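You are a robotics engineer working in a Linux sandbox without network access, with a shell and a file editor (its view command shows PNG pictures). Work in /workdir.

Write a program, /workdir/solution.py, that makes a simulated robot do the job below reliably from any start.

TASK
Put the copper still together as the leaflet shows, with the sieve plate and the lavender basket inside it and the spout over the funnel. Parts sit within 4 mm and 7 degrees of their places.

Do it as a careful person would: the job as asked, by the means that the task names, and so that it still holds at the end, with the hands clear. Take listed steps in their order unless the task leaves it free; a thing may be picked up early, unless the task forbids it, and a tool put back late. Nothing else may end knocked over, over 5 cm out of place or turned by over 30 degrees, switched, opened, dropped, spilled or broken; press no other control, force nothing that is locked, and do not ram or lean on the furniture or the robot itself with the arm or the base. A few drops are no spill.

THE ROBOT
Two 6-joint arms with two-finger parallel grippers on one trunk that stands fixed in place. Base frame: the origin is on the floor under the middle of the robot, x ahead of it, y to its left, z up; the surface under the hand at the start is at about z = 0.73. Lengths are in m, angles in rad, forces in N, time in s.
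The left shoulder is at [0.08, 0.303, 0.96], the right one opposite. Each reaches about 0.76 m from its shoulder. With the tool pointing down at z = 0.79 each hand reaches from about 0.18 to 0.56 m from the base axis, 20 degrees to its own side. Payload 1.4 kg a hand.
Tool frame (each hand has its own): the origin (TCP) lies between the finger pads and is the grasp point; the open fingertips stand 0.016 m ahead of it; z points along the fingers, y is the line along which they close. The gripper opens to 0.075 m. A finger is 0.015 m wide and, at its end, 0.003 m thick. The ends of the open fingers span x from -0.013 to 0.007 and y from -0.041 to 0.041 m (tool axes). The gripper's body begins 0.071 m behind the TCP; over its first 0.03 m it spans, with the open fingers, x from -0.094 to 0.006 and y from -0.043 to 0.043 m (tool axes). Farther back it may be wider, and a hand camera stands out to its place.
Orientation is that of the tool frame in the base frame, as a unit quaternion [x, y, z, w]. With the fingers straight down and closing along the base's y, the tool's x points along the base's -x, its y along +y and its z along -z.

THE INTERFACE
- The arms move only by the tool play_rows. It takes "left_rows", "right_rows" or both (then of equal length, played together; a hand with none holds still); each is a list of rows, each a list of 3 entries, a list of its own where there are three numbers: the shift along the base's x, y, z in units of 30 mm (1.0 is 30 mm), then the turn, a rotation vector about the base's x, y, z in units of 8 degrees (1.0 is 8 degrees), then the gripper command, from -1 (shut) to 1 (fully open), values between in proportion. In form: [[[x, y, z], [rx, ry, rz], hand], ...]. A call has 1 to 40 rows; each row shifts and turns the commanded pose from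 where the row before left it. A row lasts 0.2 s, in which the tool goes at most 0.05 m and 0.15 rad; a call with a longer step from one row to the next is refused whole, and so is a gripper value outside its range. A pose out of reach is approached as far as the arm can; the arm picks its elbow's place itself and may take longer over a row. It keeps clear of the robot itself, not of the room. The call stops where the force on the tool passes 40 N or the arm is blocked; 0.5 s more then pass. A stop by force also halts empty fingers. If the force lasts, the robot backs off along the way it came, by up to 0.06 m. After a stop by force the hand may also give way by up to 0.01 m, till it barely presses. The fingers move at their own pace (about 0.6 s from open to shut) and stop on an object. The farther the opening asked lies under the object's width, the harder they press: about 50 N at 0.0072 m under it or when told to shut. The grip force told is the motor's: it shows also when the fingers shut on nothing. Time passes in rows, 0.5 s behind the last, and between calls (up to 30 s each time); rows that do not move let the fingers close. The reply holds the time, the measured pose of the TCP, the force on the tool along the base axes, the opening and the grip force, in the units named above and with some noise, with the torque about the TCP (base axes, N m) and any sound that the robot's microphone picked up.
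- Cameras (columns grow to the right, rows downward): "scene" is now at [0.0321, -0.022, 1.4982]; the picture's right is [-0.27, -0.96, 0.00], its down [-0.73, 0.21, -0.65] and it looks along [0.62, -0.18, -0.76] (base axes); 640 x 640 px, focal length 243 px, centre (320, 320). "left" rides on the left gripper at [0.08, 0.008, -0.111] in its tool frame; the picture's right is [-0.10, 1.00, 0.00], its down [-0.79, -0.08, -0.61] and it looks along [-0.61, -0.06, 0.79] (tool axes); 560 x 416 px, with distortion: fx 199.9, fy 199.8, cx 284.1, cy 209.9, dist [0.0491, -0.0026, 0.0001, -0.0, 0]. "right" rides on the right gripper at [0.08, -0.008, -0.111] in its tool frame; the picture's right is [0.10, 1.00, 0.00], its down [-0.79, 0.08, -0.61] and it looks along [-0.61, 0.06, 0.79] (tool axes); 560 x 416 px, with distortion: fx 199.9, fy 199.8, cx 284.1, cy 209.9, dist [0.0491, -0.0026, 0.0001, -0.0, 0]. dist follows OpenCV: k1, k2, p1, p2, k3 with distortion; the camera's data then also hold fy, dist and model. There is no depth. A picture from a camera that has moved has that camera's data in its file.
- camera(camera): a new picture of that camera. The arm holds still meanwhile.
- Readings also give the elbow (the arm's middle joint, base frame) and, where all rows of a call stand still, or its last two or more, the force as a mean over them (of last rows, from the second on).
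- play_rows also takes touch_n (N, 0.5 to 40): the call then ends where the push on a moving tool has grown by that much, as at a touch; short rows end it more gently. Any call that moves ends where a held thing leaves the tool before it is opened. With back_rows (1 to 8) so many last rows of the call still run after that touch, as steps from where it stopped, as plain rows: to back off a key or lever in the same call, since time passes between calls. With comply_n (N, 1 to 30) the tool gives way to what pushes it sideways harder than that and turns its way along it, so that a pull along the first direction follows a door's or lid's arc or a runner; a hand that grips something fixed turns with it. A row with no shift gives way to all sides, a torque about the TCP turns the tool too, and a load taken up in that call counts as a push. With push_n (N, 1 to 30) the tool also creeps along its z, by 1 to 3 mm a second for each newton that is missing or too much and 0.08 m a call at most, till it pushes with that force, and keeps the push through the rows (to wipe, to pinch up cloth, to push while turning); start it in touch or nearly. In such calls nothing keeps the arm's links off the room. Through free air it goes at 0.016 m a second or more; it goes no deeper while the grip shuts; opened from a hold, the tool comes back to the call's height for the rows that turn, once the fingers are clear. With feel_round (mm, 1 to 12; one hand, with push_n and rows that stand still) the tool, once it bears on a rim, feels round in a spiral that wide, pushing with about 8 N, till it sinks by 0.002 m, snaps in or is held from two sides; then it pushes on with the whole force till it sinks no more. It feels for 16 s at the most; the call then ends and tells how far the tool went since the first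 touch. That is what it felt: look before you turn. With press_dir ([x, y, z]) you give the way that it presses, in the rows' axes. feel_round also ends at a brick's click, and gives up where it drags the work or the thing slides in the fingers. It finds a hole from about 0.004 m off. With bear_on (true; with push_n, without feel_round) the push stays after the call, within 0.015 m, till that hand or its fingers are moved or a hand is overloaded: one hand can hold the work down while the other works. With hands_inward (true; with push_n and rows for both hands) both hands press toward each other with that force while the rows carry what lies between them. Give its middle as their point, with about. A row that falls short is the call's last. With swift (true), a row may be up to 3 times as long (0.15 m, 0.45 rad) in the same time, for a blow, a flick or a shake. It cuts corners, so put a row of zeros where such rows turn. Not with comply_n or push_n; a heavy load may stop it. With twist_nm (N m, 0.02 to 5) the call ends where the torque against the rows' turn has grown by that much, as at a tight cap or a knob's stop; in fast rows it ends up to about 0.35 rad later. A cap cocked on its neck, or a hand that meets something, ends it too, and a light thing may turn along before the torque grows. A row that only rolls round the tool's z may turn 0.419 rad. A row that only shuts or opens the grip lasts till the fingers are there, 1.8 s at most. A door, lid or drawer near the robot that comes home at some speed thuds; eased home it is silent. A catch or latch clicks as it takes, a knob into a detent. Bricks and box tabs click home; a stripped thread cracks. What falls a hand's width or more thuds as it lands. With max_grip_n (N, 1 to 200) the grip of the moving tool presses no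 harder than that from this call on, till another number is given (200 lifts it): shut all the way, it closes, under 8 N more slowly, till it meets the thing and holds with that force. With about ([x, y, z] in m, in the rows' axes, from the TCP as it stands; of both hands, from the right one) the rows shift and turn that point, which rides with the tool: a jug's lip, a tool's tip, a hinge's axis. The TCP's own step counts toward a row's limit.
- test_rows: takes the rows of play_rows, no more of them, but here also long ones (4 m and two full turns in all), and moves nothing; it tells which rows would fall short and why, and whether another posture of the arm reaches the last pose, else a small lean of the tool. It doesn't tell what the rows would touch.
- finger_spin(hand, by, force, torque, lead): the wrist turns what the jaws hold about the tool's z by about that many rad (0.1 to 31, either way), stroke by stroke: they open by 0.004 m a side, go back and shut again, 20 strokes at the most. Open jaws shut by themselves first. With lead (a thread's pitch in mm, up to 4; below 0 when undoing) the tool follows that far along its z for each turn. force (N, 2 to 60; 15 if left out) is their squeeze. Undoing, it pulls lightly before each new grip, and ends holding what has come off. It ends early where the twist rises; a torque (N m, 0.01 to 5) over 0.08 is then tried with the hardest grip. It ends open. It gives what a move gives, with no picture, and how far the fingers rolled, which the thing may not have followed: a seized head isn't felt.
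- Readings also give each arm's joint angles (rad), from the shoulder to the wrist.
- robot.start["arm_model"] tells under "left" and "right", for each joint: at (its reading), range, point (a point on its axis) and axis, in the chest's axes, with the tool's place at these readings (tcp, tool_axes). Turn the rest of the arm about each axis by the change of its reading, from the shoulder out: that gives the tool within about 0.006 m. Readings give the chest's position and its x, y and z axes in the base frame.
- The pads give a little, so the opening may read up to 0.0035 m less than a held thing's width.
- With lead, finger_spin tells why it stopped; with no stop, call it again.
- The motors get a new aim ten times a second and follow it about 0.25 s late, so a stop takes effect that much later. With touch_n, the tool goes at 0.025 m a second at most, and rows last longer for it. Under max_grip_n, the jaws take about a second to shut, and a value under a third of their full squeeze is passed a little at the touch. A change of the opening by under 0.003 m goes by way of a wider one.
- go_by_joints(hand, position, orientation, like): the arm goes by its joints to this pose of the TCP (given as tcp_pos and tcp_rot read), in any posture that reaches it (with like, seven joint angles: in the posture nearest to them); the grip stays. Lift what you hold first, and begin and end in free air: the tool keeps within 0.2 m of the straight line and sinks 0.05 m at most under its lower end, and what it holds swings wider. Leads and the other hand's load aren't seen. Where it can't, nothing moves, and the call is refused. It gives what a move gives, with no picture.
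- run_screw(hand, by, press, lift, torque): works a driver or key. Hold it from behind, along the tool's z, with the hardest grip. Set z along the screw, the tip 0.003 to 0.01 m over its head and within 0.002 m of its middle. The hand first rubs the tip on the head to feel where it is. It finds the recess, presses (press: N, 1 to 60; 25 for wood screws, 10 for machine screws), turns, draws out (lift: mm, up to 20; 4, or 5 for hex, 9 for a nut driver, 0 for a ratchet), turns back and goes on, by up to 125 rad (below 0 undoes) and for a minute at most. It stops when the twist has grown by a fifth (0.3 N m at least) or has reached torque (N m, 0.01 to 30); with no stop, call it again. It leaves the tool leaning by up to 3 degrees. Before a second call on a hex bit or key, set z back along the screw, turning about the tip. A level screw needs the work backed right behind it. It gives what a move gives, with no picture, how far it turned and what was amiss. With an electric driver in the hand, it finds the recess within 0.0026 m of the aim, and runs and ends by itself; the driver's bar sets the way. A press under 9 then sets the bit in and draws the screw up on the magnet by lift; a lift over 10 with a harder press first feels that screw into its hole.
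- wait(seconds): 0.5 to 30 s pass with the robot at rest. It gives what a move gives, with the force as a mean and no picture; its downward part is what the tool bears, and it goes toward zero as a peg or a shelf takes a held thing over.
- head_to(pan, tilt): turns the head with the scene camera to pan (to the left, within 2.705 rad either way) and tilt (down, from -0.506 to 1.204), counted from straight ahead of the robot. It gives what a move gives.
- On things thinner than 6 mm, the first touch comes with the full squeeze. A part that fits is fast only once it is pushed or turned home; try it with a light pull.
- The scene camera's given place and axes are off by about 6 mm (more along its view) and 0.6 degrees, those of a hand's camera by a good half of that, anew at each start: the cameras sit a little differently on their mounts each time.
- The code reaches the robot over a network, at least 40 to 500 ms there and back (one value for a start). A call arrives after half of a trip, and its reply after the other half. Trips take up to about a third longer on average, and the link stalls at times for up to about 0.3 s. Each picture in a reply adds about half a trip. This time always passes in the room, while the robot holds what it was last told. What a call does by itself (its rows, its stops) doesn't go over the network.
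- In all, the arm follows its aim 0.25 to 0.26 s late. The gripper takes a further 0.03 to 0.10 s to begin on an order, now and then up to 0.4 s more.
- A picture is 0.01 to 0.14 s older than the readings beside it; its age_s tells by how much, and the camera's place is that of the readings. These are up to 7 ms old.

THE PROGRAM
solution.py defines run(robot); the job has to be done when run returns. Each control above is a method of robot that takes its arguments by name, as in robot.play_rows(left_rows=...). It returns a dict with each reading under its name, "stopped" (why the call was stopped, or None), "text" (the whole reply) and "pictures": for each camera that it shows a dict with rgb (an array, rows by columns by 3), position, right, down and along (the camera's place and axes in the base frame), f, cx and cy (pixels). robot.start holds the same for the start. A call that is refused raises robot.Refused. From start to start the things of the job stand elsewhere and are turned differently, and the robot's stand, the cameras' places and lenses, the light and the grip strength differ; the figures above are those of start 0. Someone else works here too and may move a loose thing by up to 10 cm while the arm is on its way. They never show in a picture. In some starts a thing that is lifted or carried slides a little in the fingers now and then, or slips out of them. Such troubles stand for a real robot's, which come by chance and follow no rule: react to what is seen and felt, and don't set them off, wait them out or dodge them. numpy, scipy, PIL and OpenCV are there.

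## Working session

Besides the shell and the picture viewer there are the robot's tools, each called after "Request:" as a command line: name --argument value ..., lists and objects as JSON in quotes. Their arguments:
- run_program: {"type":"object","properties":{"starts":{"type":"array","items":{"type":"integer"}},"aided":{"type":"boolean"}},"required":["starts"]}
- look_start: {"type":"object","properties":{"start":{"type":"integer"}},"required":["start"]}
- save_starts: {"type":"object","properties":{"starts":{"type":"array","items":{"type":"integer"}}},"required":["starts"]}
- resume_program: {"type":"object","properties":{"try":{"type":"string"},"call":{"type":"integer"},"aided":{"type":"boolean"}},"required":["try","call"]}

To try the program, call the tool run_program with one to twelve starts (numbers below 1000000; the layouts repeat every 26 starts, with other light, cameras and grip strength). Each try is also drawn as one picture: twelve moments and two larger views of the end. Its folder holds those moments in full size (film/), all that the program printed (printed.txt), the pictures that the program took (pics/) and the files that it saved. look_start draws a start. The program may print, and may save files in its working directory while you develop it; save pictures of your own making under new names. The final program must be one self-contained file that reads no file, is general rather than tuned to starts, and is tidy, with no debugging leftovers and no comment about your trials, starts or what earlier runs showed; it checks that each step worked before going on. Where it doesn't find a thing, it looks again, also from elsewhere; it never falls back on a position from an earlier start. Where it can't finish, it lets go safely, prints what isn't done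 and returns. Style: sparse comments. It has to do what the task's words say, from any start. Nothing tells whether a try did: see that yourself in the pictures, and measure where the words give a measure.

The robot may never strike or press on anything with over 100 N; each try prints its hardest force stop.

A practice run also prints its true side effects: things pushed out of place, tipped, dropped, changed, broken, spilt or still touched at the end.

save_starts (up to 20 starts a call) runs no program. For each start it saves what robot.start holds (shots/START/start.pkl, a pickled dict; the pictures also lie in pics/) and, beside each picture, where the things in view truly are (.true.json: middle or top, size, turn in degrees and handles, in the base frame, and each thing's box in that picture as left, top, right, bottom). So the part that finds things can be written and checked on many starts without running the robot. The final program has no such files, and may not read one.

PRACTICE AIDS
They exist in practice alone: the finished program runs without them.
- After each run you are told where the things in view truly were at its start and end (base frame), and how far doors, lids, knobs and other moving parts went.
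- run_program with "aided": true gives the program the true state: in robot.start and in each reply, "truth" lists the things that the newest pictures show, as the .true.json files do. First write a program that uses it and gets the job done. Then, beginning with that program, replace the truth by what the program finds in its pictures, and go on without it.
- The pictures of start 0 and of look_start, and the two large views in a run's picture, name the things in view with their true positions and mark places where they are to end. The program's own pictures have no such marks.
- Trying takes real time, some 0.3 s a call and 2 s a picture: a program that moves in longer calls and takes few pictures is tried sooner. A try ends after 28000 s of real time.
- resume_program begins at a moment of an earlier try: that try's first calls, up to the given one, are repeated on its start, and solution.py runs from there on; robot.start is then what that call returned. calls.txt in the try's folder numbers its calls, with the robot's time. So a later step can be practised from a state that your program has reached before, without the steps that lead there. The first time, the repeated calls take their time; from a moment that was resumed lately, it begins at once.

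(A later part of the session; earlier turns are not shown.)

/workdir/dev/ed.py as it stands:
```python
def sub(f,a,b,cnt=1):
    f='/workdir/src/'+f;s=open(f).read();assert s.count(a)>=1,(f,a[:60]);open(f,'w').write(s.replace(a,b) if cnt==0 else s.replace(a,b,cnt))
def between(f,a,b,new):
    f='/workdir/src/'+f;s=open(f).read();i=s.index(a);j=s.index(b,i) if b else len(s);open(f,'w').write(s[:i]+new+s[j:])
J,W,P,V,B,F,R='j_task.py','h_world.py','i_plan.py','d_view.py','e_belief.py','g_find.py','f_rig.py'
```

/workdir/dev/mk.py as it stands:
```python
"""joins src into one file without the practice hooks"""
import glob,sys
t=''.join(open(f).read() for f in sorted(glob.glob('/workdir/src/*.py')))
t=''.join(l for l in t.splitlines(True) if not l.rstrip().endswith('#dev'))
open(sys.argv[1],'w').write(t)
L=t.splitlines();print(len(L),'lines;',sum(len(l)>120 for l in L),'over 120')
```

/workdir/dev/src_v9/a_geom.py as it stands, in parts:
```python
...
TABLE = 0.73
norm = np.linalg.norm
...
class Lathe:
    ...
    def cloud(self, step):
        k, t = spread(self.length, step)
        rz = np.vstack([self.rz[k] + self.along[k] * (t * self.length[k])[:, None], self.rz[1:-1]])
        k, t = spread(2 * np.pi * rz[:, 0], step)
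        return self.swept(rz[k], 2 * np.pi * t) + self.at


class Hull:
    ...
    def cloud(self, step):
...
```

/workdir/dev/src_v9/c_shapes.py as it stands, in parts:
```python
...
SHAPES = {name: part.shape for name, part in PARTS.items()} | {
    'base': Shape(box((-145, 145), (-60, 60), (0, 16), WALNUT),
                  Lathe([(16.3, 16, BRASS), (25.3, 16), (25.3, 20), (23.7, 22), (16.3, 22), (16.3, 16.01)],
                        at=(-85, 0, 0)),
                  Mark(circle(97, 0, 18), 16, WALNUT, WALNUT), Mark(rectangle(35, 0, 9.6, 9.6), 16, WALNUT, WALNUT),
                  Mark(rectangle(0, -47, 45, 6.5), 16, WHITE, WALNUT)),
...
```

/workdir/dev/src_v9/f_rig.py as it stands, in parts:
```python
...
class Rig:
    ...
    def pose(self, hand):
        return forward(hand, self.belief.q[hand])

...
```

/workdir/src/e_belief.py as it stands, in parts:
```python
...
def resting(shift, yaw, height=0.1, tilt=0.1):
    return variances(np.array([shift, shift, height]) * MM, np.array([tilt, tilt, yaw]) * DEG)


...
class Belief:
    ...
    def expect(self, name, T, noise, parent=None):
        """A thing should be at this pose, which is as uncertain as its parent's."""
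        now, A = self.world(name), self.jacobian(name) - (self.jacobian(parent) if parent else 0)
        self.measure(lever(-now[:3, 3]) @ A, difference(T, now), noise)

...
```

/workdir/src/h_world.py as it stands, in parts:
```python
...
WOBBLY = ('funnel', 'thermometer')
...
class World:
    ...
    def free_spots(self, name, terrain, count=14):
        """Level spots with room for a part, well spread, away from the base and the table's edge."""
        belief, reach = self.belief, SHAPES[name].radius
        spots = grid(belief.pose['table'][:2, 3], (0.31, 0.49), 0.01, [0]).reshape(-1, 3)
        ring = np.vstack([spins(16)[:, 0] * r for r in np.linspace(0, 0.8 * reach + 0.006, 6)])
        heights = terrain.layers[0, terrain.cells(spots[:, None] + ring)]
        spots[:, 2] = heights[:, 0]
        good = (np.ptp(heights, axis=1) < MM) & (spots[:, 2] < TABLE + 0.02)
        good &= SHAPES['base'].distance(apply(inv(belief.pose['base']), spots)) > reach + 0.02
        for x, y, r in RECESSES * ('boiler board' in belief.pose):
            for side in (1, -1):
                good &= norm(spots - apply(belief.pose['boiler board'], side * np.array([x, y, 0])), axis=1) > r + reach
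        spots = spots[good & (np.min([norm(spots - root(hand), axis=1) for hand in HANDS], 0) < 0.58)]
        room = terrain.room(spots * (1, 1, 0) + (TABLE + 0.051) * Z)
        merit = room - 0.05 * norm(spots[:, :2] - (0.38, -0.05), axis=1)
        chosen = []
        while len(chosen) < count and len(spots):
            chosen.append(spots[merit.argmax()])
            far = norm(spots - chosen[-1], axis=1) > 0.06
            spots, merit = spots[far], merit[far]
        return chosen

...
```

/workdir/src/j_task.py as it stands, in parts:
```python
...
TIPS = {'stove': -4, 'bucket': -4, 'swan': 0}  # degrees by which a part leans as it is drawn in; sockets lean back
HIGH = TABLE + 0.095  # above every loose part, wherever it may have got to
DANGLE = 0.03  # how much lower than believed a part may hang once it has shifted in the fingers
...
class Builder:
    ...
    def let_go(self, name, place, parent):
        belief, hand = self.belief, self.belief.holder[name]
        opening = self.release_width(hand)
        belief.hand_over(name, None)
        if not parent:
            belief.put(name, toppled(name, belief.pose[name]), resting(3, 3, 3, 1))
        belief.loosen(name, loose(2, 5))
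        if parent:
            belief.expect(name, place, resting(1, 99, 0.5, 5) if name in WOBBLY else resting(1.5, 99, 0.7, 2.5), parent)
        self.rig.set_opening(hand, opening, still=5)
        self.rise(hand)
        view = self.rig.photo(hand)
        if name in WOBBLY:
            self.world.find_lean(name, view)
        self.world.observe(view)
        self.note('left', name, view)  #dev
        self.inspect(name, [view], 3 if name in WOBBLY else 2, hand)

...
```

```bash
cd /workdir/dev; export OMP_NUM_THREADS=1 OPENBLAS_NUM_THREADS=1; python - <<'E'
from ed import *
sub(J,"""            belief.expect(name, place, resting(1, 99, 0.5, 5) if name in WOBBLY else resting(1.5, 99, 0.7, 2.5), parent)
""","""            belief.expect(name, place, SEAT_PLAY.get(name, resting(1.5, 99, 0.7, 2.5)), parent)
""")
sub(J,"HIGH = TABLE","SEAT_PLAY = dict.fromkeys(WOBBLY, resting(1, 99, 0.5, 5)) | {'pillar': resting(0.5, 2, 0.5, 0.5)}\nHIGH = TABLE")
sub(W,"""        merit = room - 0.05 * norm(spots[:, :2] - (0.38, -0.05), axis=1)
""","""        inland = (SHAPES['table'].cloud.max(0) - abs(spots - belief.pose['table'][:3, 3]))[:, :2].min(1)
        merit = room - 0.05 * norm(spots[:, :2] - (0.38, -0.05), axis=1) + np.minimum(inland - 2 * reach, 0)
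""")
E
time python replay.py 031_start78 140; cut -c1-190 /tmp/rp/notes.txt | sed -n '30,$p'
```

```text
stop 141 right right
127 pillar   down [-1.3 1.8] g[13.4 -0.7 47.2 -20.5] e-1.1 -0.4 0.8 r2.2 F-0 0 0 w17 | pill 0.56/66 base 0.77/310
131 pillar   left [-0.0 0.0] F-0 0 0 w39 | pill 0.76/92 base 0.76/347
134 pillar   inspect [-0.1 0.2] F-0 0 0 w39 | pill 0.72/59 base 0.74/210
134 pillar   fault 0.14 [-0.1 0.2]
134 burner   plan right c9.8 lean 0 0 True [-0.0 -0.0]
   diverges at 136 [ 105. -139.   -8.    4.  -19.  -30.]
136 burner   inspect [-0.0 -0.0] F-0 0 0 w48 | base 0.77/344
   diverges at 139 [ 175. -165.  -10.  -12.   17.  149.]
139 burner   inspect [-0.0 -0.0] F-0 0 0 w48 | burn 0.53/41 base 0.73/267
139 burner   fault 38.88 [-0.0 -0.0]
real	1m40.960s
user	1m39.547s
sys	0m1.186s
```

```bash
cd /workdir; grep -v "^$" runs/026_start7/notes.txt | awk '$1>=150 && $1<=430' | cut -c1-170 | head -70
```

```text
151 flask    inspect   F1 0 -0 w54 | flas 0.69/48 base 0.80/358 | true 11 -97 23 t0 b-t 1.5 0.6 -0.0 t0.9
151 flask    fault 0.16
151 pillar   plan right c5.7 lean 20 20 True
153 pillar   inspect   F1 0 1 w37 | pill 0.68/83 base 0.79/221 | abs t0 b-t 16.8 3.3 1.0 t0.1
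153 pillar   fault 68.19
155 pillar   hover     e-3.2 -1.1 70.7 r0.3 F-1 -0 -0 w37 | pill 0.71/91 base 0.78/241 | abs t0 b-t 18.2 3.4 0.7 t0.1
160 pillar   at grasp  e0.0 0.7 6.5 r0.2 F0 0 0 w37 | pill 0.69/94 base 0.77/218 | abs t0 b-t 18.6 3.4 0.8 t0.1
163 pillar   shut 17.3 of 18.0 e-0.4 0.9 -1.9 r0.4
165 pillar   lifted    F0 1 -1 w17 | pill 0.62/87 base 0.79/242 | abs t0 b-t 17.9 3.3 -1.9 t1.2
166 pillar   DROP at [ 0.44 -0.33  0.78] F-1 -1 0 w17
169 base     SETBACK the pillar slipped out of the fingers
172 pillar   search    F2 -0 0 w30 | base 0.79/364
174 pillar   search    F0 0 0 w30 | base 0.79/251
176 pillar   search    F0 0 -0 w30 | base 0.75/258
178 pillar   search    F-0 0 0 w30 | base 0.28/246
178 pillar   found {'pillar': [0.65, 0.65, 0.53]}
178 pillar   plan right c5.7 lean 20 20 True
180 pillar   inspect   F2 -0 0 w36 | pill 0.83/64 base 0.81/274 | abs t0 b-t 14.4 3.2 -2.2 t0.0
180 pillar   fault 48.33
182 pillar   hover     e-3.5 -1.4 71.3 r0.3 F-1 -0 0 w36 | pill 0.75/100 base 0.80/297 | abs t0 b-t 13.1 3.0 -0.1 t0.1
187 pillar   at grasp  e0.3 0.7 6.9 r0.7 F0 -0 1 w36 | pill 0.70/102 base 0.80/261 | abs t0 b-t 13.2 3.1 -0.0 t0.1
190 pillar   shut 17.3 of 18.0 e-0.9 0.0 -1.2 r0.1
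192 pillar   slide? 0.58 -> 0.53 [ 6.3  0.9 -6.   1.  -7.6  0.1] F0 0 -1 w17
192 pillar   lifted    F0 0 -1 w17 | pill 0.58/86 base 0.79/274 | abs t0 b-t 12.5 3.1 0.5 t0.4
194 pillar   over      e-0.5 0.4 41.2 r0.4 F-0 1 -0 w17 | pill 0.53/100 base 0.77/350 | true 4 -34 72 t0 b-t -0.4 -0.3 1.2 t0.2
196 pillar   near      e0.1 -4.9 31.8 r3.7 F-0 0 -0 w17 | pill 0.58/85 base 0.76/333 | true 6 -37 62 t4 b-t -0.2 -0.5 1.7 t3.7
200 pillar   near      e-1.0 -2.7 21.9 r3.6 F-1 1 0 w17 | pill 0.55/98 base 0.78/321 | true 4 -35 52 t4 b-t 0.4 -0.3 1.8 t3.6
202 pillar   aligned   e-0.1 0.4 13.6 r0.3 F-2 -0 -0 w17
211 pillar   pressed gap 1.3 of 12.1 13.4/1.9 13.4/3.2 >13.4/2.5 >13.5/0.9 >13.3/1.1 >8.5/-0.3 |1.5/-0.6 1.3/0.8 1.3/1.2 F0 -0 1 w17
212 pillar   slide? 0.43 -> 0.46 [ 6.2  1.  -7.5  1.2 -7.4  0.1] F0 -0 1 w17
212 pillar   down      e1.2 -0.4 1.6 r1.2 F0 -0 1 w17 | pill 0.43/67 base 0.78/310 | true 4 -34 32 t1 b-t 0.8 -0.6 1.6 t1.2
216 pillar   left      F0 -0 -0 w39 | pill 0.63/73 base 0.78/348 | true 4 -34 32 t0 b-t 2.0 -0.2 0.1 t1.9
218 pillar   inspect   F0 -0 0 w39 | pill 0.36/61 base 0.29/258 | true 4 -34 32 t0 b-t 1.2 -0.3 0.1 t3.4 LOW flask 0.27/54
218 pillar   fault 0.86
218 pillar   plan right c6.5 lean 17 20 True
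220 pillar   inspect   F-4 0 -0 w36 | pill 0.67/38 base 0.29/246 | true 4 -34 32 t0 b-t 2.8 0.1 0.3 t1.8
222 pillar   inspect   F1 -1 -0 w36 | pill 0.56/99 base 0.76/288 | true 4 -34 32 t0 b-t 2.5 1.1 7.5 t1.3
222 pillar   fault 0.99
224 pillar   hover     e1.7 -4.6 74.5 r0.9 F-0 0 1 w36 | pill 0.56/92 base 0.78/332 | true 4 -34 32 t0 b-t 2.9 0.9 0.9 t0.7
229 pillar   at grasp  e-0.3 0.1 6.8 r0.6 F0 -1 1 w36 | pill 0.46/93 base 0.77/311 | true 4 -34 32 t0 b-t 2.9 0.8 0.9 t0.7
231 pillar   shut 17.3 of 18.0 e-1.2 0.4 1.1 r0.5
233 pillar   lifted    F0 -1 -0 w17 | pill 0.65/79 base 0.78/328 | true 0 -34 57 t1 b-t 3.0 -0.2 -1.3 t1.2
235 pillar   over      e1.7 2.3 37.0 r0.2 F0 0 -0 w17 | pill 0.61/80 base 0.78/347 | true 3 -32 70 t0 b-t 3.0 -0.6 -1.1 t0.2
237 pillar   near      e1.1 -3.3 40.3 r3.2 F-1 -0 0 w17 | pill 0.64/80 base 0.79/343 | true 3 -36 74 t3 b-t 3.1 -0.1 -1.7 t3.1
241 pillar   near      e-3.3 -3.0 22.3 r3.8 F-1 -1 -1 w17 | pill 0.68/80 base 0.77/326 | true -1 -35 56 t4 b-t 3.4 -0.6 -1.8 t3.8
243 pillar   aligned   e0.3 0.1 15.0 r0.4 F-1 -1 -0 w17
254 pillar   pressed gap -1.7 of 12.1 12.6/0.5 10.5/2.1 10.5/4.0 >10.5/1.4 >10.6/1.4 >10.5/1.1 >10.4/1.6 >8.1/0.3 |-0.5/-0.5 -1.5/0.3 -1.7/2.9 F0 -0 3 w17
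255 pillar   down      e1.6 0.4 -0.8 r0.2 F0 -0 3 w17 | pill 0.62/63 base 0.79/310 | true 4 -34 32 t1 b-t 1.9 -0.1 -0.8 t0.2
259 pillar   left      F-0 -1 0 w39 | pill 0.75/72 base 0.79/342 | true 4 -34 32 t0 b-t 0.3 -0.6 -0.3 t0.7
261 pillar   inspect   F0 0 -0 w39 | pill 0.30/62 base 0.63/255 | true 4 -34 32 t0 b-t -1.1 -0.8 1.0 t0.5
261 pillar   fault 0.38
261 burner   plan left c17.1 lean 0 0 relay t0
264 burner   inspect   F-0 0 0 w48 | burn 0.64/75 base 0.59/20 | abs t0 b-t 6.4 4.2 -0.1 t0.0
264 burner   fault 89.87
266 burner   hover     e2.0 -0.9 48.2 r0.1 F-1 1 -0 w48 | burn 0.70/94 | abs t0 b-t 6.4 4.1 -0.1 t0.0
270 burner   at grasp  e-2.3 -0.8 6.2 r0.4 F-0 0 0 w48 | burn 0.67/110 | abs t0 b-t 6.4 4.2 -0.1 t0.0
272 burner   shut 28.9 of 30.0 e-1.2 -1.1 0.2 r0.1
274 burner   lifted    F0 0 -1 w29 | burn 0.63/94 | abs t1 b-t 6.7 4.4 0.9 t0.5
276 burner   over      e4.3 1.9 37.4 r1.0 F1 0 -1 w29 | burn 0.67/95 base 0.69/36 | abs t0 b-t 9.5 3.3 1.4 t0.5
278 burner   near      e0.0 -3.2 24.7 r0.7 F1 0 1 w29 | burn 0.65/95 base 0.71/42 | abs t1 b-t 9.3 3.1 0.7 t0.5
282 burner   aligned   e-0.7 -0.3 2.0 r0.7 F0 0 0 w29
283 burner   pressed gap 0.8 of 0.0 0.8/2.4 F0 -1 2 w29
287 burner   left      F-1 0 -1 w46 | burn 0.63/94 base 0.79/30 | abs t0 b-t 9.4 2.7 0.3 t0.1
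289 burner   inspect   F0 1 0 w46 | burn 0.66/70 base 0.81/168 | abs t0 b-t 9.4 2.7 0.4 t0.6
289 burner   fault 69.61
289 burner   plan right c10.2 lean 0 0 True
292 burner   inspect   F0 1 0 w48 | burn 0.60/65 | abs t0 b-t 9.1 2.3 0.2 t0.1
292 burner   fault 69.65
294 burner   hover     e-0.9 1.2 46.2 r0.8 F-0 -0 0 w48 | burn 0.71/95 base 0.71/16 | abs t0 b-t 9.2 2.4 0.1 t0.1
298 burner   at grasp  e-0.7 -1.4 7.6 r0.5 F0 -0 1 w48 | burn 0.69/113 | abs t0 b-t 9.3 2.5 0.1 t0.1
```

```bash
cd /workdir/dev; python mk.py /workdir/solution.py; wc -l /workdir/solution.py; diff final_v2.py /workdir/solution.py
```

```text
2642 lines; 0 over 120
2642 /workdir/solution.py
811a812,818
>     def loosen_together(self, names, cov):
>         """These resting things may have moved as one, by a twist about the first of them."""
>         A = np.zeros((len(self.cov), 6))
>         for name in names:
>             A[self.slot[name]] = lever((self.pose[names[0]] - self.pose[name])[:3, 3])
>         self.cov += A @ cov @ A.T
> 
1299a1307,1311
>     def loosen_base(self, shift, turn):
>         if 'base' in self.belief.pose:
>             carried = self.seated & self.resting_parts().keys()
>             self.belief.loosen_together(['base', *carried], resting(shift, turn, 0, 0))
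> 
1301c1313
<         """Fits the belief to a picture. Where that leaves most of it unexplained, the arm may not be as believed."""
---
>         """Fits the belief to a picture. Where much stays unexplained, the arm or the base may not be as believed."""
1304,1311c1316,1326
<         if view.name in HANDS and self.clarity(view.seen) < 0.48:
<             first = dict(vars(belief)), dict(vars(view))
<             vars(belief).update(before)
<             belief.loosen(view.name, ARM_UPSET)
<             view.seen = belief.observe(view, self.layout)
<             if not max(self.clarity(first[1]['seen']) + 0.1, 0.52) < self.clarity(view.seen) < 1:
<                 vars(belief).update(first[0])
<                 vars(view).update(first[1])
---
>         clarity, (support, edges) = self.clarity(view.seen), view.seen.get('base', (0, 0))
>         if view.name in HANDS and (clarity < 0.48 or support < 0.56 and edges > 100):
>             best, bar = (dict(vars(belief)), dict(vars(view))), max(clarity + 0.08, 0.52)
>             for upset in (lambda: belief.loosen(view.name, ARM_UPSET), lambda: self.loosen_base(7, 2.5)):
>                 vars(belief).update(copy.deepcopy(before))
>                 upset()
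>                 view.seen = belief.observe(view, self.layout)
>                 if bar < self.clarity(view.seen) < 1:
>                     best, bar = (dict(vars(belief)), dict(vars(view))), self.clarity(view.seen) + 0.01
>             vars(belief).update(best[0])
>             vars(view).update(best[1])
1571c1586,1587
<         merit = room - 0.05 * norm(spots[:, :2] - (0.38, -0.05), axis=1)
---
>         inland = (SHAPES['table'].cloud.max(0) - abs(spots - belief.pose['table'][:3, 3]))[:, :2].min(1)
>         merit = room - 0.05 * norm(spots[:, :2] - (0.38, -0.05), axis=1) + np.minimum(inland - 2 * reach, 0)
2039a2056
> SEAT_PLAY = dict.fromkeys(WOBBLY, resting(1, 99, 0.5, 5)) | {'pillar': resting(0.5, 2, 0.5, 0.5)}
2491c2508
<             belief.expect(name, place, resting(1, 99, 0.5, 5) if name in WOBBLY else resting(1.5, 99, 0.7, 2.5), parent)
---
>             belief.expect(name, place, SEAT_PLAY.get(name, resting(1.5, 99, 0.7, 2.5)), parent)
2575c2592,2595
<             belief.loosen(name, resting(2, 1) if name == 'base' else loose(1.5, 3))
---
>             if name == 'base':
>                 world.loosen_base(3, 1)
>             else:
>                 belief.loosen(name, loose(1.5, 3))
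```

Request:
run_program --starts '[85,86,87,88,89,90,91,92,93,94]'

```text
start 85: the program ran to its end; ended at 1261 s after 665 calls; force stops 0; side effects: none; picture: runs/033_start85/film.png
truly, at the start (base frame, m): still base middle [0.532, -0.161, 0.741], turned -84.0 degrees; spirit burner middle [0.469, 0.234, 0.758], turned 89.0 degrees; stove ring middle [0.394, 0.292, 0.76], turned 83.0 degrees; copper boiler middle [0.575, 0.197, 0.773], turned -96.0 degrees; sieve plate middle [0.341, -0.012, 0.743], turned -131.0 degrees; copper column middle [0.603, 0.333, 0.756], turned 17.0 degrees; lavender basket middle [0.382, 0.203, 0.761], turned 111.0 degrees; onion helmet middle [0.564, 0.094, 0.766], turned -96.0 degrees; square pillar middle [0.37, -0.37, 0.773], turned -89.0 degrees; blue receiving flask middle [0.357, -0.232, 0.754], turned 94.0 degrees; porcelain funnel middle [0.418, -0.225, 0.745], turned -61.0 degrees; cooling bucket middle [0.446, -0.553, 0.768], turned 120.0 degrees; cooling coil middle [0.335, -0.567, 0.769], turned -3.0 degrees; swan neck middle [0.589, -0.434, 0.782], turned -89.0 degrees; thermometer middle [0.645, -0.264, 0.745], turned 179.0 degrees; cooler board middle [0.477, -0.438, 0.766], turned -89.0 degrees
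truly, at the end (base frame, m): still base middle [0.532, -0.161, 0.741], turned -84.0 degrees; stove ring middle [0.523, -0.077, 0.77], turned -38.0 degrees; copper boiler middle [0.523, -0.078, 0.823], turned -112.0 degrees; copper column middle [0.523, -0.077, 0.876], turned -23.0 degrees; onion helmet middle [0.524, -0.076, 0.922], turned -115.0 degrees; square pillar middle [0.536, -0.195, 0.773], turned -84.0 degrees; blue receiving flask middle [0.543, -0.258, 0.764], turned 87.0 degrees; porcelain funnel middle [0.543, -0.258, 0.791], turned -70.0 degrees; cooling bucket middle [0.539, -0.214, 0.837], turned -84.0 degrees; cooling coil middle [0.537, -0.195, 0.855], turned 55.0 degrees; swan neck middle [0.531, -0.135, 0.93], turned -83.0 degrees; thermometer middle [0.524, -0.075, 0.977], turned -173.0 degrees; cooler board middle [0.477, -0.437, 0.766], turned -89.0 degrees; boiler board middle [0.478, 0.155, 0.736], turned -96.0 degrees
The still is assembled.

start 86: the program ran to its end; ended at 1385 s after 767 calls; force stops 0; side effects: none; picture: runs/033_start86/film.png
truly, at the start (base frame, m): still base middle [0.541, -0.326, 0.741], turned 76.0 degrees; spirit burner middle [0.41, -0.039, 0.758], turned -66.0 degrees; stove ring middle [0.559, 0.098, 0.754], turned -74.0 degrees; copper boiler middle [0.577, 0.012, 0.773], turned -90.0 degrees; sieve plate middle [0.348, -0.024, 0.755], turned 99.0 degrees; copper column middle [0.715, 0.044, 0.756], turned 95.0 degrees; lavender basket middle [0.44, 0.094, 0.749], turned 75.0 degrees; onion helmet middle [0.354, -0.192, 0.758], turned -74.0 degrees; square pillar middle [0.38, -0.54, 0.773], turned -90.0 degrees; blue receiving flask middle [0.388, -0.297, 0.754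], turned -38.0 degrees; porcelain funnel middle [0.324, -0.481, 0.745], turned 27.0 degrees; cooling bucket middle [0.459, -0.645, 0.781], turned -173.0 degrees; cooling coil middle [0.36, -0.408, 0.769], turned -157.0 degrees; swan neck middle [0.597, -0.61, 0.782], turned -90.0 degrees; thermometer middle [0.483, -0.726, 0.745], turned -60.0 degrees; cooler board middle [0.485, -0.61, 0.766], turned -90.0 degrees
truly, at the end (base frame, m): still base middle [0.541, -0.326, 0.741], turned 76.0 degrees; spirit burner middle [0.52, -0.409, 0.762], turned 71.0 degrees; stove ring middle [0.522, -0.409, 0.77], turned -118.0 degrees; copper boiler middle [0.523, -0.409, 0.823], turned -132.0 degrees; sieve plate middle [0.524, -0.41, 0.855], turned 40.0 degrees; copper column middle [0.522, -0.409, 0.876], turned 47.0 degrees; onion helmet middle [0.522, -0.408, 0.922], turned -104.0 degrees; square pillar middle [0.55, -0.292, 0.773], turned -104.0 degrees; blue receiving flask middle [0.565, -0.231, 0.764], turned -29.0 degrees; porcelain funnel middle [0.565, -0.232, 0.791], turned 66.0 degrees; cooling bucket middle [0.555, -0.274, 0.837], turned 77.0 degrees; cooling coil middle [0.551, -0.293, 0.855], turned -140.0 degrees; swan neck middle [0.538, -0.351, 0.93], turned 76.0 degrees; thermometer middle [0.523, -0.409, 0.978], turned 1.0 degrees
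The still is assembled.

start 87: the program ran to its end; ended at 2853 s after 1017 calls; force stops 0; side effects: none; picture: runs/033_start87/film.png
truly, at the start (base frame, m): still base middle [0.388, -0.035, 0.741], turned -27.0 degrees; spirit burner middle [0.314, 0.401, 0.742], turned -160.0 degrees; stove ring middle [0.349, 0.231, 0.766], turned -85.0 degrees; copper boiler middle [0.477, 0.312, 0.773], turned -90.0 degrees; sieve plate middle [0.52, 0.149, 0.751], turned 155.0 degrees; copper column middle [0.517, 0.402, 0.756], turned 73.0 degrees; lavender basket middle [0.489, 0.228, 0.761], turned 114.0 degrees; onion helmet middle [0.44, 0.139, 0.76], turned -37.0 degrees; square pillar middle [0.28, -0.24, 0.773], turned -90.0 degrees; blue receiving flask middle [0.366, -0.224, 0.77], turned -87.0 degrees; porcelain funnel middle [0.353, -0.458, 0.745], turned -39.0 degrees; cooling bucket middle [0.289, -0.335, 0.781], turned -7.0 degrees; cooling coil middle [0.417, -0.341, 0.785], turned 12.0 degrees; swan neck middle [0.497, -0.31, 0.782], turned -90.0 degrees; thermometer middle [0.46, -0.433, 0.745], turned 16.0 degrees; cooler board middle [0.385, -0.31, 0.766], turned -90.0 degrees
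truly, at the end (base frame, m): still base middle [0.389, -0.035, 0.741], turned -27.0 degrees; spirit burner middle [0.313, 0.004, 0.762], turned -82.0 degrees; stove ring middle [0.312, 0.004, 0.77], turned -118.0 degrees; copper boiler middle [0.312, 0.004, 0.823], turned -140.0 degrees; copper column middle [0.312, 0.004, 0.876], turned 8.0 degrees; onion helmet middle [0.313, 0.003, 0.922], turned -43.0 degrees; square pillar middle [0.42, -0.051, 0.773], turned -26.0 degrees; blue receiving flask middle [0.476, -0.078, 0.764], turned -75.0 degrees; porcelain funnel middle [0.475, -0.078, 0.791], turned 25.0 degrees; cooling bucket middle [0.437, -0.058, 0.837], turned -25.0 degrees; cooling coil middle [0.421, -0.05, 0.855], turned 50.0 degrees; swan neck middle [0.367, -0.023, 0.93], turned -25.0 degrees; thermometer middle [0.46, -0.433, 0.745], turned 16.0 degrees; boiler board middle [0.385, 0.26, 0.736], turned -90.0 degrees; cooler board middle [0.385, -0.31, 0.766], turned -90.0 degrees
Setback: not found: coil
Setback: not found: coil
Setback: not found: coil
Setback: not found: coil
Setback: not found: coil
Setback: not found: coil
Setback: not found: coil
Setback: not found: coil
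Setback: not found: coil
Setback: not found: coil
Setback: not found: coil
Setback: not found: coil
Setback: not found: coil
Not done, these are not in place: coil, swan, thermometer

start 88: the program ran to its end; ended at 922 s after 573 calls; force stops 0; side effects: none; picture: runs/033_start88/film.png
truly, at the start (base frame, m): still base middle [0.465, -0.275, 0.741], turned -90.0 degrees; spirit burner middle [0.344, -0.133, 0.746], turned 70.0 degrees; stove ring middle [0.421, 0.157, 0.754], turned 60.0 degrees; copper boiler middle [0.635, 0.164, 0.765], turned -67.0 degrees; sieve plate middle [0.387, 0.013, 0.755], turned 139.0 degrees; copper column middle [0.312, -0.23, 0.756], turned -9.0 degrees; lavender basket middle [0.337, 0.148, 0.749], turned 30.0 degrees; onion helmet middle [0.527, -0.042, 0.766], turned -90.0 degrees; square pillar middle [0.33, -0.49, 0.773], turned -90.0 degrees; blue receiving flask middle [0.34, -0.594, 0.77], turned 175.0 degrees; porcelain funnel middle [0.594, -0.488, 0.745], turned -170.0 degrees; cooling bucket middle [0.342, -0.355, 0.765], turned 115.0 degrees; cooling coil middle [0.587, -0.29, 0.769], turned -111.0 degrees; swan neck middle [0.547, -0.559, 0.782], turned -90.0 degrees; thermometer middle [0.476, -0.454, 0.745], turned 145.0 degrees; boiler board middle [0.435, 0.01, 0.736], turned -90.0 degrees
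truly, at the end (base frame, m): still base middle [0.465, -0.275, 0.741], turned -90.0 degrees; spirit burner middle [0.465, -0.19, 0.762], turned 10.0 degrees; stove ring middle [0.466, -0.19, 0.77], turned 29.0 degrees; copper boiler middle [0.466, -0.191, 0.823], turned -104.0 degrees; copper column middle [0.466, -0.19, 0.876], turned -9.0 degrees; onion helmet middle [0.466, -0.19, 0.922], turned -99.0 degrees; square pillar middle [0.466, -0.31, 0.773], turned -90.0 degrees; blue receiving flask middle [0.466, -0.372, 0.764], turned -148.0 degrees; porcelain funnel middle [0.466, -0.373, 0.791], turned -13.0 degrees; cooling bucket middle [0.466, -0.328, 0.837], turned -90.0 degrees; cooling coil middle [0.467, -0.311, 0.855], turned -148.0 degrees; swan neck middle [0.466, -0.249, 0.93], turned -90.0 degrees; thermometer middle [0.465, -0.19, 0.977], turned 176.0 degrees; cooler board middle [0.435, -0.56, 0.766], turned -90.0 degrees; boiler board middle [0.434, 0.01, 0.736], turned -90.0 degrees
The still is assembled.

start 89: the program ran to its end; ended at 1635 s after 825 calls; force stops 0; side effects: none; picture: runs/033_start89/film.png
truly, at the start (base frame, m): still base middle [0.422, 0.018, 0.741], turned 76.0 degrees; spirit burner middle [0.27, 0.181, 0.746], turned -169.0 degrees; stove ring middle [0.231, 0.263, 0.766], turned -133.0 degrees; copper boiler middle [0.427, 0.362, 0.773], turned -90.0 degrees; sieve plate middle [0.222, 0.014, 0.743], turned -29.0 degrees; copper column middle [0.325, 0.452, 0.756], turned -102.0 degrees; lavender basket middle [0.485, 0.441, 0.749], turned -165.0 degrees; onion helmet middle [0.197, 0.125, 0.758], turned 152.0 degrees; square pillar middle [0.246, -0.192, 0.773], turned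 -92.0 degrees; blue receiving flask middle [0.21, -0.353, 0.77], turned 97.0 degrees; porcelain funnel middle [0.182, -0.261, 0.745], turned 92.0 degrees; cooling bucket middle [0.363, -0.329, 0.781], turned -177.0 degrees; cooling coil middle [0.306, -0.242, 0.785], turned 134.0 degrees; swan neck middle [0.46, -0.27, 0.782], turned -92.0 degrees; thermometer middle [0.201, -0.103, 0.745], turned 121.0 degrees; boiler board middle [0.335, 0.31, 0.736], turned -90.0 degrees
truly, at the end (base frame, m): still base middle [0.423, 0.018, 0.741], turned 76.0 degrees; spirit burner middle [0.402, -0.064, 0.762], turned 109.0 degrees; stove ring middle [0.401, -0.064, 0.77], turned 54.0 degrees; copper boiler middle [0.401, -0.065, 0.823], turned -150.0 degrees; copper column middle [0.401, -0.066, 0.876], turned 169.0 degrees; onion helmet middle [0.402, -0.065, 0.922], turned 16.0 degrees; square pillar middle [0.432, 0.052, 0.773], turned -104.0 degrees; blue receiving flask middle [0.447, 0.113, 0.764], turned -112.0 degrees; porcelain funnel middle [0.447, 0.114, 0.791], turned -72.0 degrees; cooling bucket middle [0.436, 0.07, 0.837], turned 76.0 degrees; cooling coil middle [0.431, 0.053, 0.855], turned 156.0 degrees; swan neck middle [0.417, -0.007, 0.93], turned 76.0 degrees; boiler board middle [0.335, 0.31, 0.736], turned -90.0 degrees; cooler board middle [0.348, -0.266, 0.766], turned -92.0 degrees
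Setback: no way to take the funnel
Setback: the thermometer is not where it was
Setback: no way to take the thermometer
Setback: no way to take the thermometer
Setback: no way to take the thermometer
Setback: no way to take the thermometer
Setback: no way to take the thermometer
Not done, these are not in place: thermometer

start 90: the program ran to its end; ended at 1084 s after 639 calls; force stops 0; side effects: none; picture: runs/033_start90/film.png
truly, at the start (base frame, m): still base middle [0.517, -0.292, 0.741], turned -94.0 degrees; spirit burner middle [0.363, 0.065, 0.758], turned -2.0 degrees; stove ring middle [0.516, 0.13, 0.761], turned -5.0 degrees; copper boiler middle [0.416, 0.162, 0.765], turned -77.0 degrees; sieve plate middle [0.338, -0.065, 0.755], turned -34.0 degrees; copper column middle [0.305, 0.165, 0.756], turned -150.0 degrees; lavender basket middle [0.52, 0.053, 0.759], turned 89.0 degrees; onion helmet middle [0.343, -0.217, 0.758], turned 117.0 degrees; square pillar middle [0.33, -0.49, 0.773], turned -90.0 degrees; blue receiving flask middle [0.292, -0.315, 0.754], turned 16.0 degrees; porcelain funnel middle [0.604, -0.658, 0.745], turned 82.0 degrees; cooling bucket middle [0.474, -0.718, 0.751], turned 20.0 degrees; cooling coil middle [0.353, -0.419, 0.769], turned -113.0 degrees; swan neck middle [0.547, -0.56, 0.782], turned -90.0 degrees; thermometer middle [0.277, -0.421, 0.745], turned 47.0 degrees; boiler board middle [0.435, 0.01, 0.736], turned -90.0 degrees
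truly, at the end (base frame, m): still base middle [0.517, -0.292, 0.741], turned -94.0 degrees; spirit burner middle [0.524, -0.208, 0.762], turned -36.0 degrees; stove ring middle [0.524, -0.207, 0.77], turned -42.0 degrees; copper boiler middle [0.525, -0.207, 0.823], turned -127.0 degrees; sieve plate middle [0.525, -0.207, 0.855], turned -68.0 degrees; copper column middle [0.525, -0.207, 0.876], turned 161.0 degrees; lavender basket middle [0.526, -0.208, 0.893], turned 68.0 degrees; onion helmet middle [0.525, -0.207, 0.922], turned 113.0 degrees; square pillar middle [0.515, -0.327, 0.773], turned -94.0 degrees; blue receiving flask middle [0.511, -0.39, 0.764], turned 4.0 degrees; porcelain funnel middle [0.512, -0.39, 0.791], turned 116.0 degrees; cooling bucket middle [0.514, -0.344, 0.837], turned -94.0 degrees; cooling coil middle [0.516, -0.326, 0.855], turned -95.0 degrees; swan neck middle [0.521, -0.266, 0.93], turned -95.0 degrees; thermometer middle [0.526, -0.206, 0.977], turned 20.0 degrees; cooler board middle [0.435, -0.56, 0.766], turned -90.0 degrees
The still is assembled.

start 91: the program ran to its end; ended at 1443 s after 747 calls; force stops 0; side effects: none; picture: runs/033_start91/film.png
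truly, at the start (base frame, m): still base middle [0.45, -0.02, 0.741], turned 162.0 degrees; spirit burner middle [0.387, 0.263, 0.758], turned 173.0 degrees; stove ring middle [0.404, 0.475, 0.754], turned 55.0 degrees; copper boiler middle [0.527, 0.362, 0.773], turned -90.0 degrees; sieve plate middle [0.567, 0.14, 0.743], turned -66.0 degrees; copper column middle [0.299, 0.156, 0.756], turned 98.0 degrees; lavender basket middle [0.482, 0.161, 0.749], turned -128.0 degrees; onion helmet middle [0.512, 0.472, 0.758], turned -175.0 degrees; square pillar middle [0.33, -0.19, 0.773], turned -90.0 degrees; blue receiving flask middle [0.626, -0.238, 0.747], turned -95.0 degrees; porcelain funnel middle [0.33, -0.25, 0.749], turned -90.0 degrees; cooling bucket middle [0.483, -0.423, 0.751], turned 22.0 degrees; cooling coil middle [0.483, -0.192, 0.785], turned 153.0 degrees; swan neck middle [0.547, -0.26, 0.782], turned -90.0 degrees; thermometer middle [0.341, -0.385, 0.745], turned 7.0 degrees; cooler board middle [0.435, -0.26, 0.766], turned -90.0 degrees
truly, at the end (base frame, m): still base middle [0.45, -0.02, 0.741], turned 162.0 degrees; stove ring middle [0.532, -0.047, 0.77], turned -18.0 degrees; copper boiler middle [0.532, -0.048, 0.823], turned -138.0 degrees; copper column middle [0.533, -0.048, 0.876], turned 69.0 degrees; onion helmet middle [0.532, -0.048, 0.922], turned 138.0 degrees; square pillar middle [0.418, -0.009, 0.773], turned -18.0 degrees; blue receiving flask middle [0.359, 0.011, 0.764], turned -61.0 degrees; porcelain funnel middle [0.358, 0.01, 0.791], turned -125.0 degrees; cooling bucket middle [0.401, -0.003, 0.837], turned 162.0 degrees; cooling coil middle [0.419, -0.008, 0.855], turned -179.0 degrees; swan neck middle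 [0.477, -0.028, 0.93], turned 160.0 degrees; thermometer middle [0.533, -0.047, 0.977], turned 108.0 degrees; boiler board middle [0.435, 0.31, 0.736], turned -90.0 degrees; cooler board middle [0.435, -0.26, 0.766], turned -90.0 degrees
Setback: the seat of the basket has moved
The still is assembled.

start 92: the program ran to its end; ended at 1815 s after 1021 calls; force stops 0; side effects: none; picture: runs/033_start92/film.png
truly, at the start (base frame, m): still base middle [0.312, 0.033, 0.741], turned 56.0 degrees; spirit burner middle [0.316, 0.334, 0.758], turned 4.0 degrees; stove ring middle [0.291, 0.41, 0.766], turned 94.0 degrees; copper boiler middle [0.587, 0.422, 0.765], turned -170.0 degrees; sieve plate middle [0.387, 0.366, 0.754], turned -145.0 degrees; copper column middle [0.306, 0.262, 0.764], turned -89.0 degrees; lavender basket middle [0.423, 0.262, 0.761], turned -108.0 degrees; onion helmet middle [0.188, 0.432, 0.76], turned -95.0 degrees; square pillar middle [0.25, -0.185, 0.773], turned -90.0 degrees; blue receiving flask middle [0.494, -0.055, 0.754], turned 36.0 degrees; porcelain funnel middle [0.319, -0.41, 0.745], turned -68.0 degrees; cooling bucket middle [0.35, -0.224, 0.781], turned -163.0 degrees; cooling coil middle [0.373, -0.42, 0.755], turned 178.0 degrees; swan neck middle [0.467, -0.257, 0.782], turned -90.0 degrees; thermometer middle [0.204, -0.2, 0.745], turned -124.0 degrees; boiler board middle [0.31, 0.314, 0.736], turned -89.0 degrees
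truly, at the end (base frame, m): still base middle [0.312, 0.033, 0.741], turned 56.0 degrees; spirit burner middle [0.263, -0.037, 0.762], turned -84.0 degrees; stove ring middle [0.264, -0.037, 0.77], turned 6.0 degrees; copper boiler middle [0.264, -0.038, 0.823], turned 108.0 degrees; copper column middle [0.263, -0.038, 0.876], turned -132.0 degrees; onion helmet middle [0.264, -0.037, 0.922], turned -169.0 degrees; square pillar middle [0.331, 0.062, 0.773], turned -33.0 degrees; blue receiving flask middle [0.366, 0.115, 0.764], turned 63.0 degrees; porcelain funnel middle [0.366, 0.116, 0.791], turned -42.0 degrees; cooling bucket middle [0.341, 0.077, 0.837], turned 58.0 degrees; cooling coil middle [0.332, 0.062, 0.855], turned -36.0 degrees; swan neck middle [0.297, 0.012, 0.93], turned 55.0 degrees; thermometer middle [0.263, -0.037, 0.977], turned 92.0 degrees; boiler board middle [0.31, 0.314, 0.736], turned -89.0 degrees; cooler board middle [0.355, -0.256, 0.766], turned -90.0 degrees
Setback: the thermometer was not properly in the fingers
Setback: the thermometer was not properly in the fingers
Setback: the thermometer was not properly in the fingers
Setback: the thermometer was not properly in the fingers
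Setback: the thermometer was not properly in the fingers
Setback: the thermometer was not properly in the fingers
Setback: the thermometer was not properly in the fingers
Setback: the right arm was stopped: stopped in row 15 (right hand): the held thing left the tool; the commanded pose is now the measured one
Setback: the thermometer slipped out of the fingers
The still is assembled.

start 93: the program ran to its end; ended at 1046 s after 637 calls; force stops 0; side effects: none; picture: runs/033_start93/film.png
truly, at the start (base frame, m): still base middle [0.403, -0.028, 0.741], turned -92.0 degrees; spirit burner middle [0.328, 0.279, 0.758], turned 80.0 degrees; stove ring middle [0.395, 0.39, 0.754], turned 89.0 degrees; copper boiler middle [0.477, 0.312, 0.773], turned -90.0 degrees; sieve plate middle [0.32, 0.38, 0.743], turned -91.0 degrees; copper column middle [0.283, 0.112, 0.756], turned -131.0 degrees; lavender basket middle [0.394, 0.275, 0.761], turned -77.0 degrees; onion helmet middle [0.477, 0.208, 0.766], turned -90.0 degrees; square pillar middle [0.311, -0.26, 0.773], turned -87.0 degrees; blue receiving flask middle [0.471, -0.465, 0.747], turned -173.0 degrees; porcelain funnel middle [0.255, -0.33, 0.741], turned -139.0 degrees; cooling bucket middle [0.352, -0.477, 0.765], turned -131.0 degrees; cooling coil middle [0.535, -0.141, 0.769], turned 82.0 degrees; swan neck middle [0.531, -0.318, 0.782], turned -87.0 degrees; thermometer middle [0.288, -0.103, 0.745], turned 33.0 degrees; boiler board middle [0.385, 0.26, 0.736], turned -90.0 degrees
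truly, at the end (base frame, m): still base middle [0.403, -0.028, 0.741], turned -92.0 degrees; spirit burner middle [0.406, 0.057, 0.762], turned 2.0 degrees; stove ring middle [0.406, 0.056, 0.77], turned 34.0 degrees; copper boiler middle [0.407, 0.056, 0.823], turned -125.0 degrees; copper column middle [0.407, 0.056, 0.876], turned -115.0 degrees; onion helmet middle [0.407, 0.057, 0.922], turned -108.0 degrees; square pillar middle [0.402, -0.063, 0.773], turned -92.0 degrees; blue receiving flask middle [0.4, -0.124, 0.764], turned -159.0 degrees; porcelain funnel middle [0.401, -0.124, 0.791], turned 101.0 degrees; cooling bucket middle [0.402, -0.081, 0.837], turned -92.0 degrees; cooling coil middle [0.403, -0.063, 0.855], turned 104.0 degrees; swan neck middle [0.405, -0.002, 0.93], turned -91.0 degrees; thermometer middle [0.406, 0.058, 0.978], turned 56.0 degrees; boiler board middle [0.385, 0.26, 0.736], turned -90.0 degrees; cooler board middle [0.419, -0.325, 0.766], turned -87.0 degrees
Setback: the seat of the thermometer has moved
The still is assembled.

start 94: the program ran to its end; ended at 1152 s after 620 calls; force stops 0; side effects: none; picture: runs/033_start94/film.png
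truly, at the start (base frame, m): still base middle [0.376, -0.025, 0.741], turned -95.0 degrees; spirit burner middle [0.412, 0.226, 0.758], turned -32.0 degrees; stove ring middle [0.51, 0.328, 0.766], turned -149.0 degrees; copper boiler middle [0.659, 0.395, 0.765], turned -146.0 degrees; sieve plate middle [0.408, 0.299, 0.755], turned -92.0 degrees; copper column middle [0.371, 0.448, 0.756], turned -77.0 degrees; lavender basket middle [0.579, 0.234, 0.761], turned 21.0 degrees; onion helmet middle [0.526, 0.081, 0.758], turned -8.0 degrees; square pillar middle [0.33, -0.24, 0.773], turned -90.0 degrees; blue receiving flask middle [0.505, -0.402, 0.77], turned 16.0 degrees; porcelain funnel middle [0.446, -0.458, 0.745], turned 161.0 degrees; cooling bucket middle [0.466, -0.254, 0.781], turned -65.0 degrees; cooling coil middle [0.59, -0.054, 0.769], turned -170.0 degrees; swan neck middle [0.547, -0.31, 0.782], turned -90.0 degrees; thermometer middle [0.33, -0.365, 0.748], turned -90.0 degrees; cooler board middle [0.435, -0.31, 0.766], turned -90.0 degrees
truly, at the end (base frame, m): still base middle [0.376, -0.025, 0.741], turned -95.0 degrees; spirit burner middle [0.384, 0.06, 0.762], turned -74.0 degrees; stove ring middle [0.385, 0.058, 0.77], turned 167.0 degrees; copper boiler middle [0.386, 0.058, 0.823], turned 161.0 degrees; copper column middle [0.385, 0.058, 0.876], turned -141.0 degrees; onion helmet middle [0.383, 0.058, 0.922], turned -20.0 degrees; square pillar middle [0.373, -0.06, 0.773], turned -5.0 degrees; blue receiving flask middle [0.367, -0.122, 0.764], turned 57.0 degrees; porcelain funnel middle [0.367, -0.123, 0.791], turned -153.0 degrees; cooling bucket middle [0.372, -0.079, 0.837], turned -96.0 degrees; cooling coil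 middle [0.375, -0.061, 0.855], turned -162.0 degrees; swan neck middle [0.379, 0.0, 0.93], turned -94.0 degrees; thermometer middle [0.383, 0.059, 0.978], turned 25.0 degrees; boiler board middle [0.438, 0.267, 0.736], turned -89.0 degrees; cooler board middle [0.435, -0.31, 0.766], turned -90.0 degrees
The still is assembled.
```

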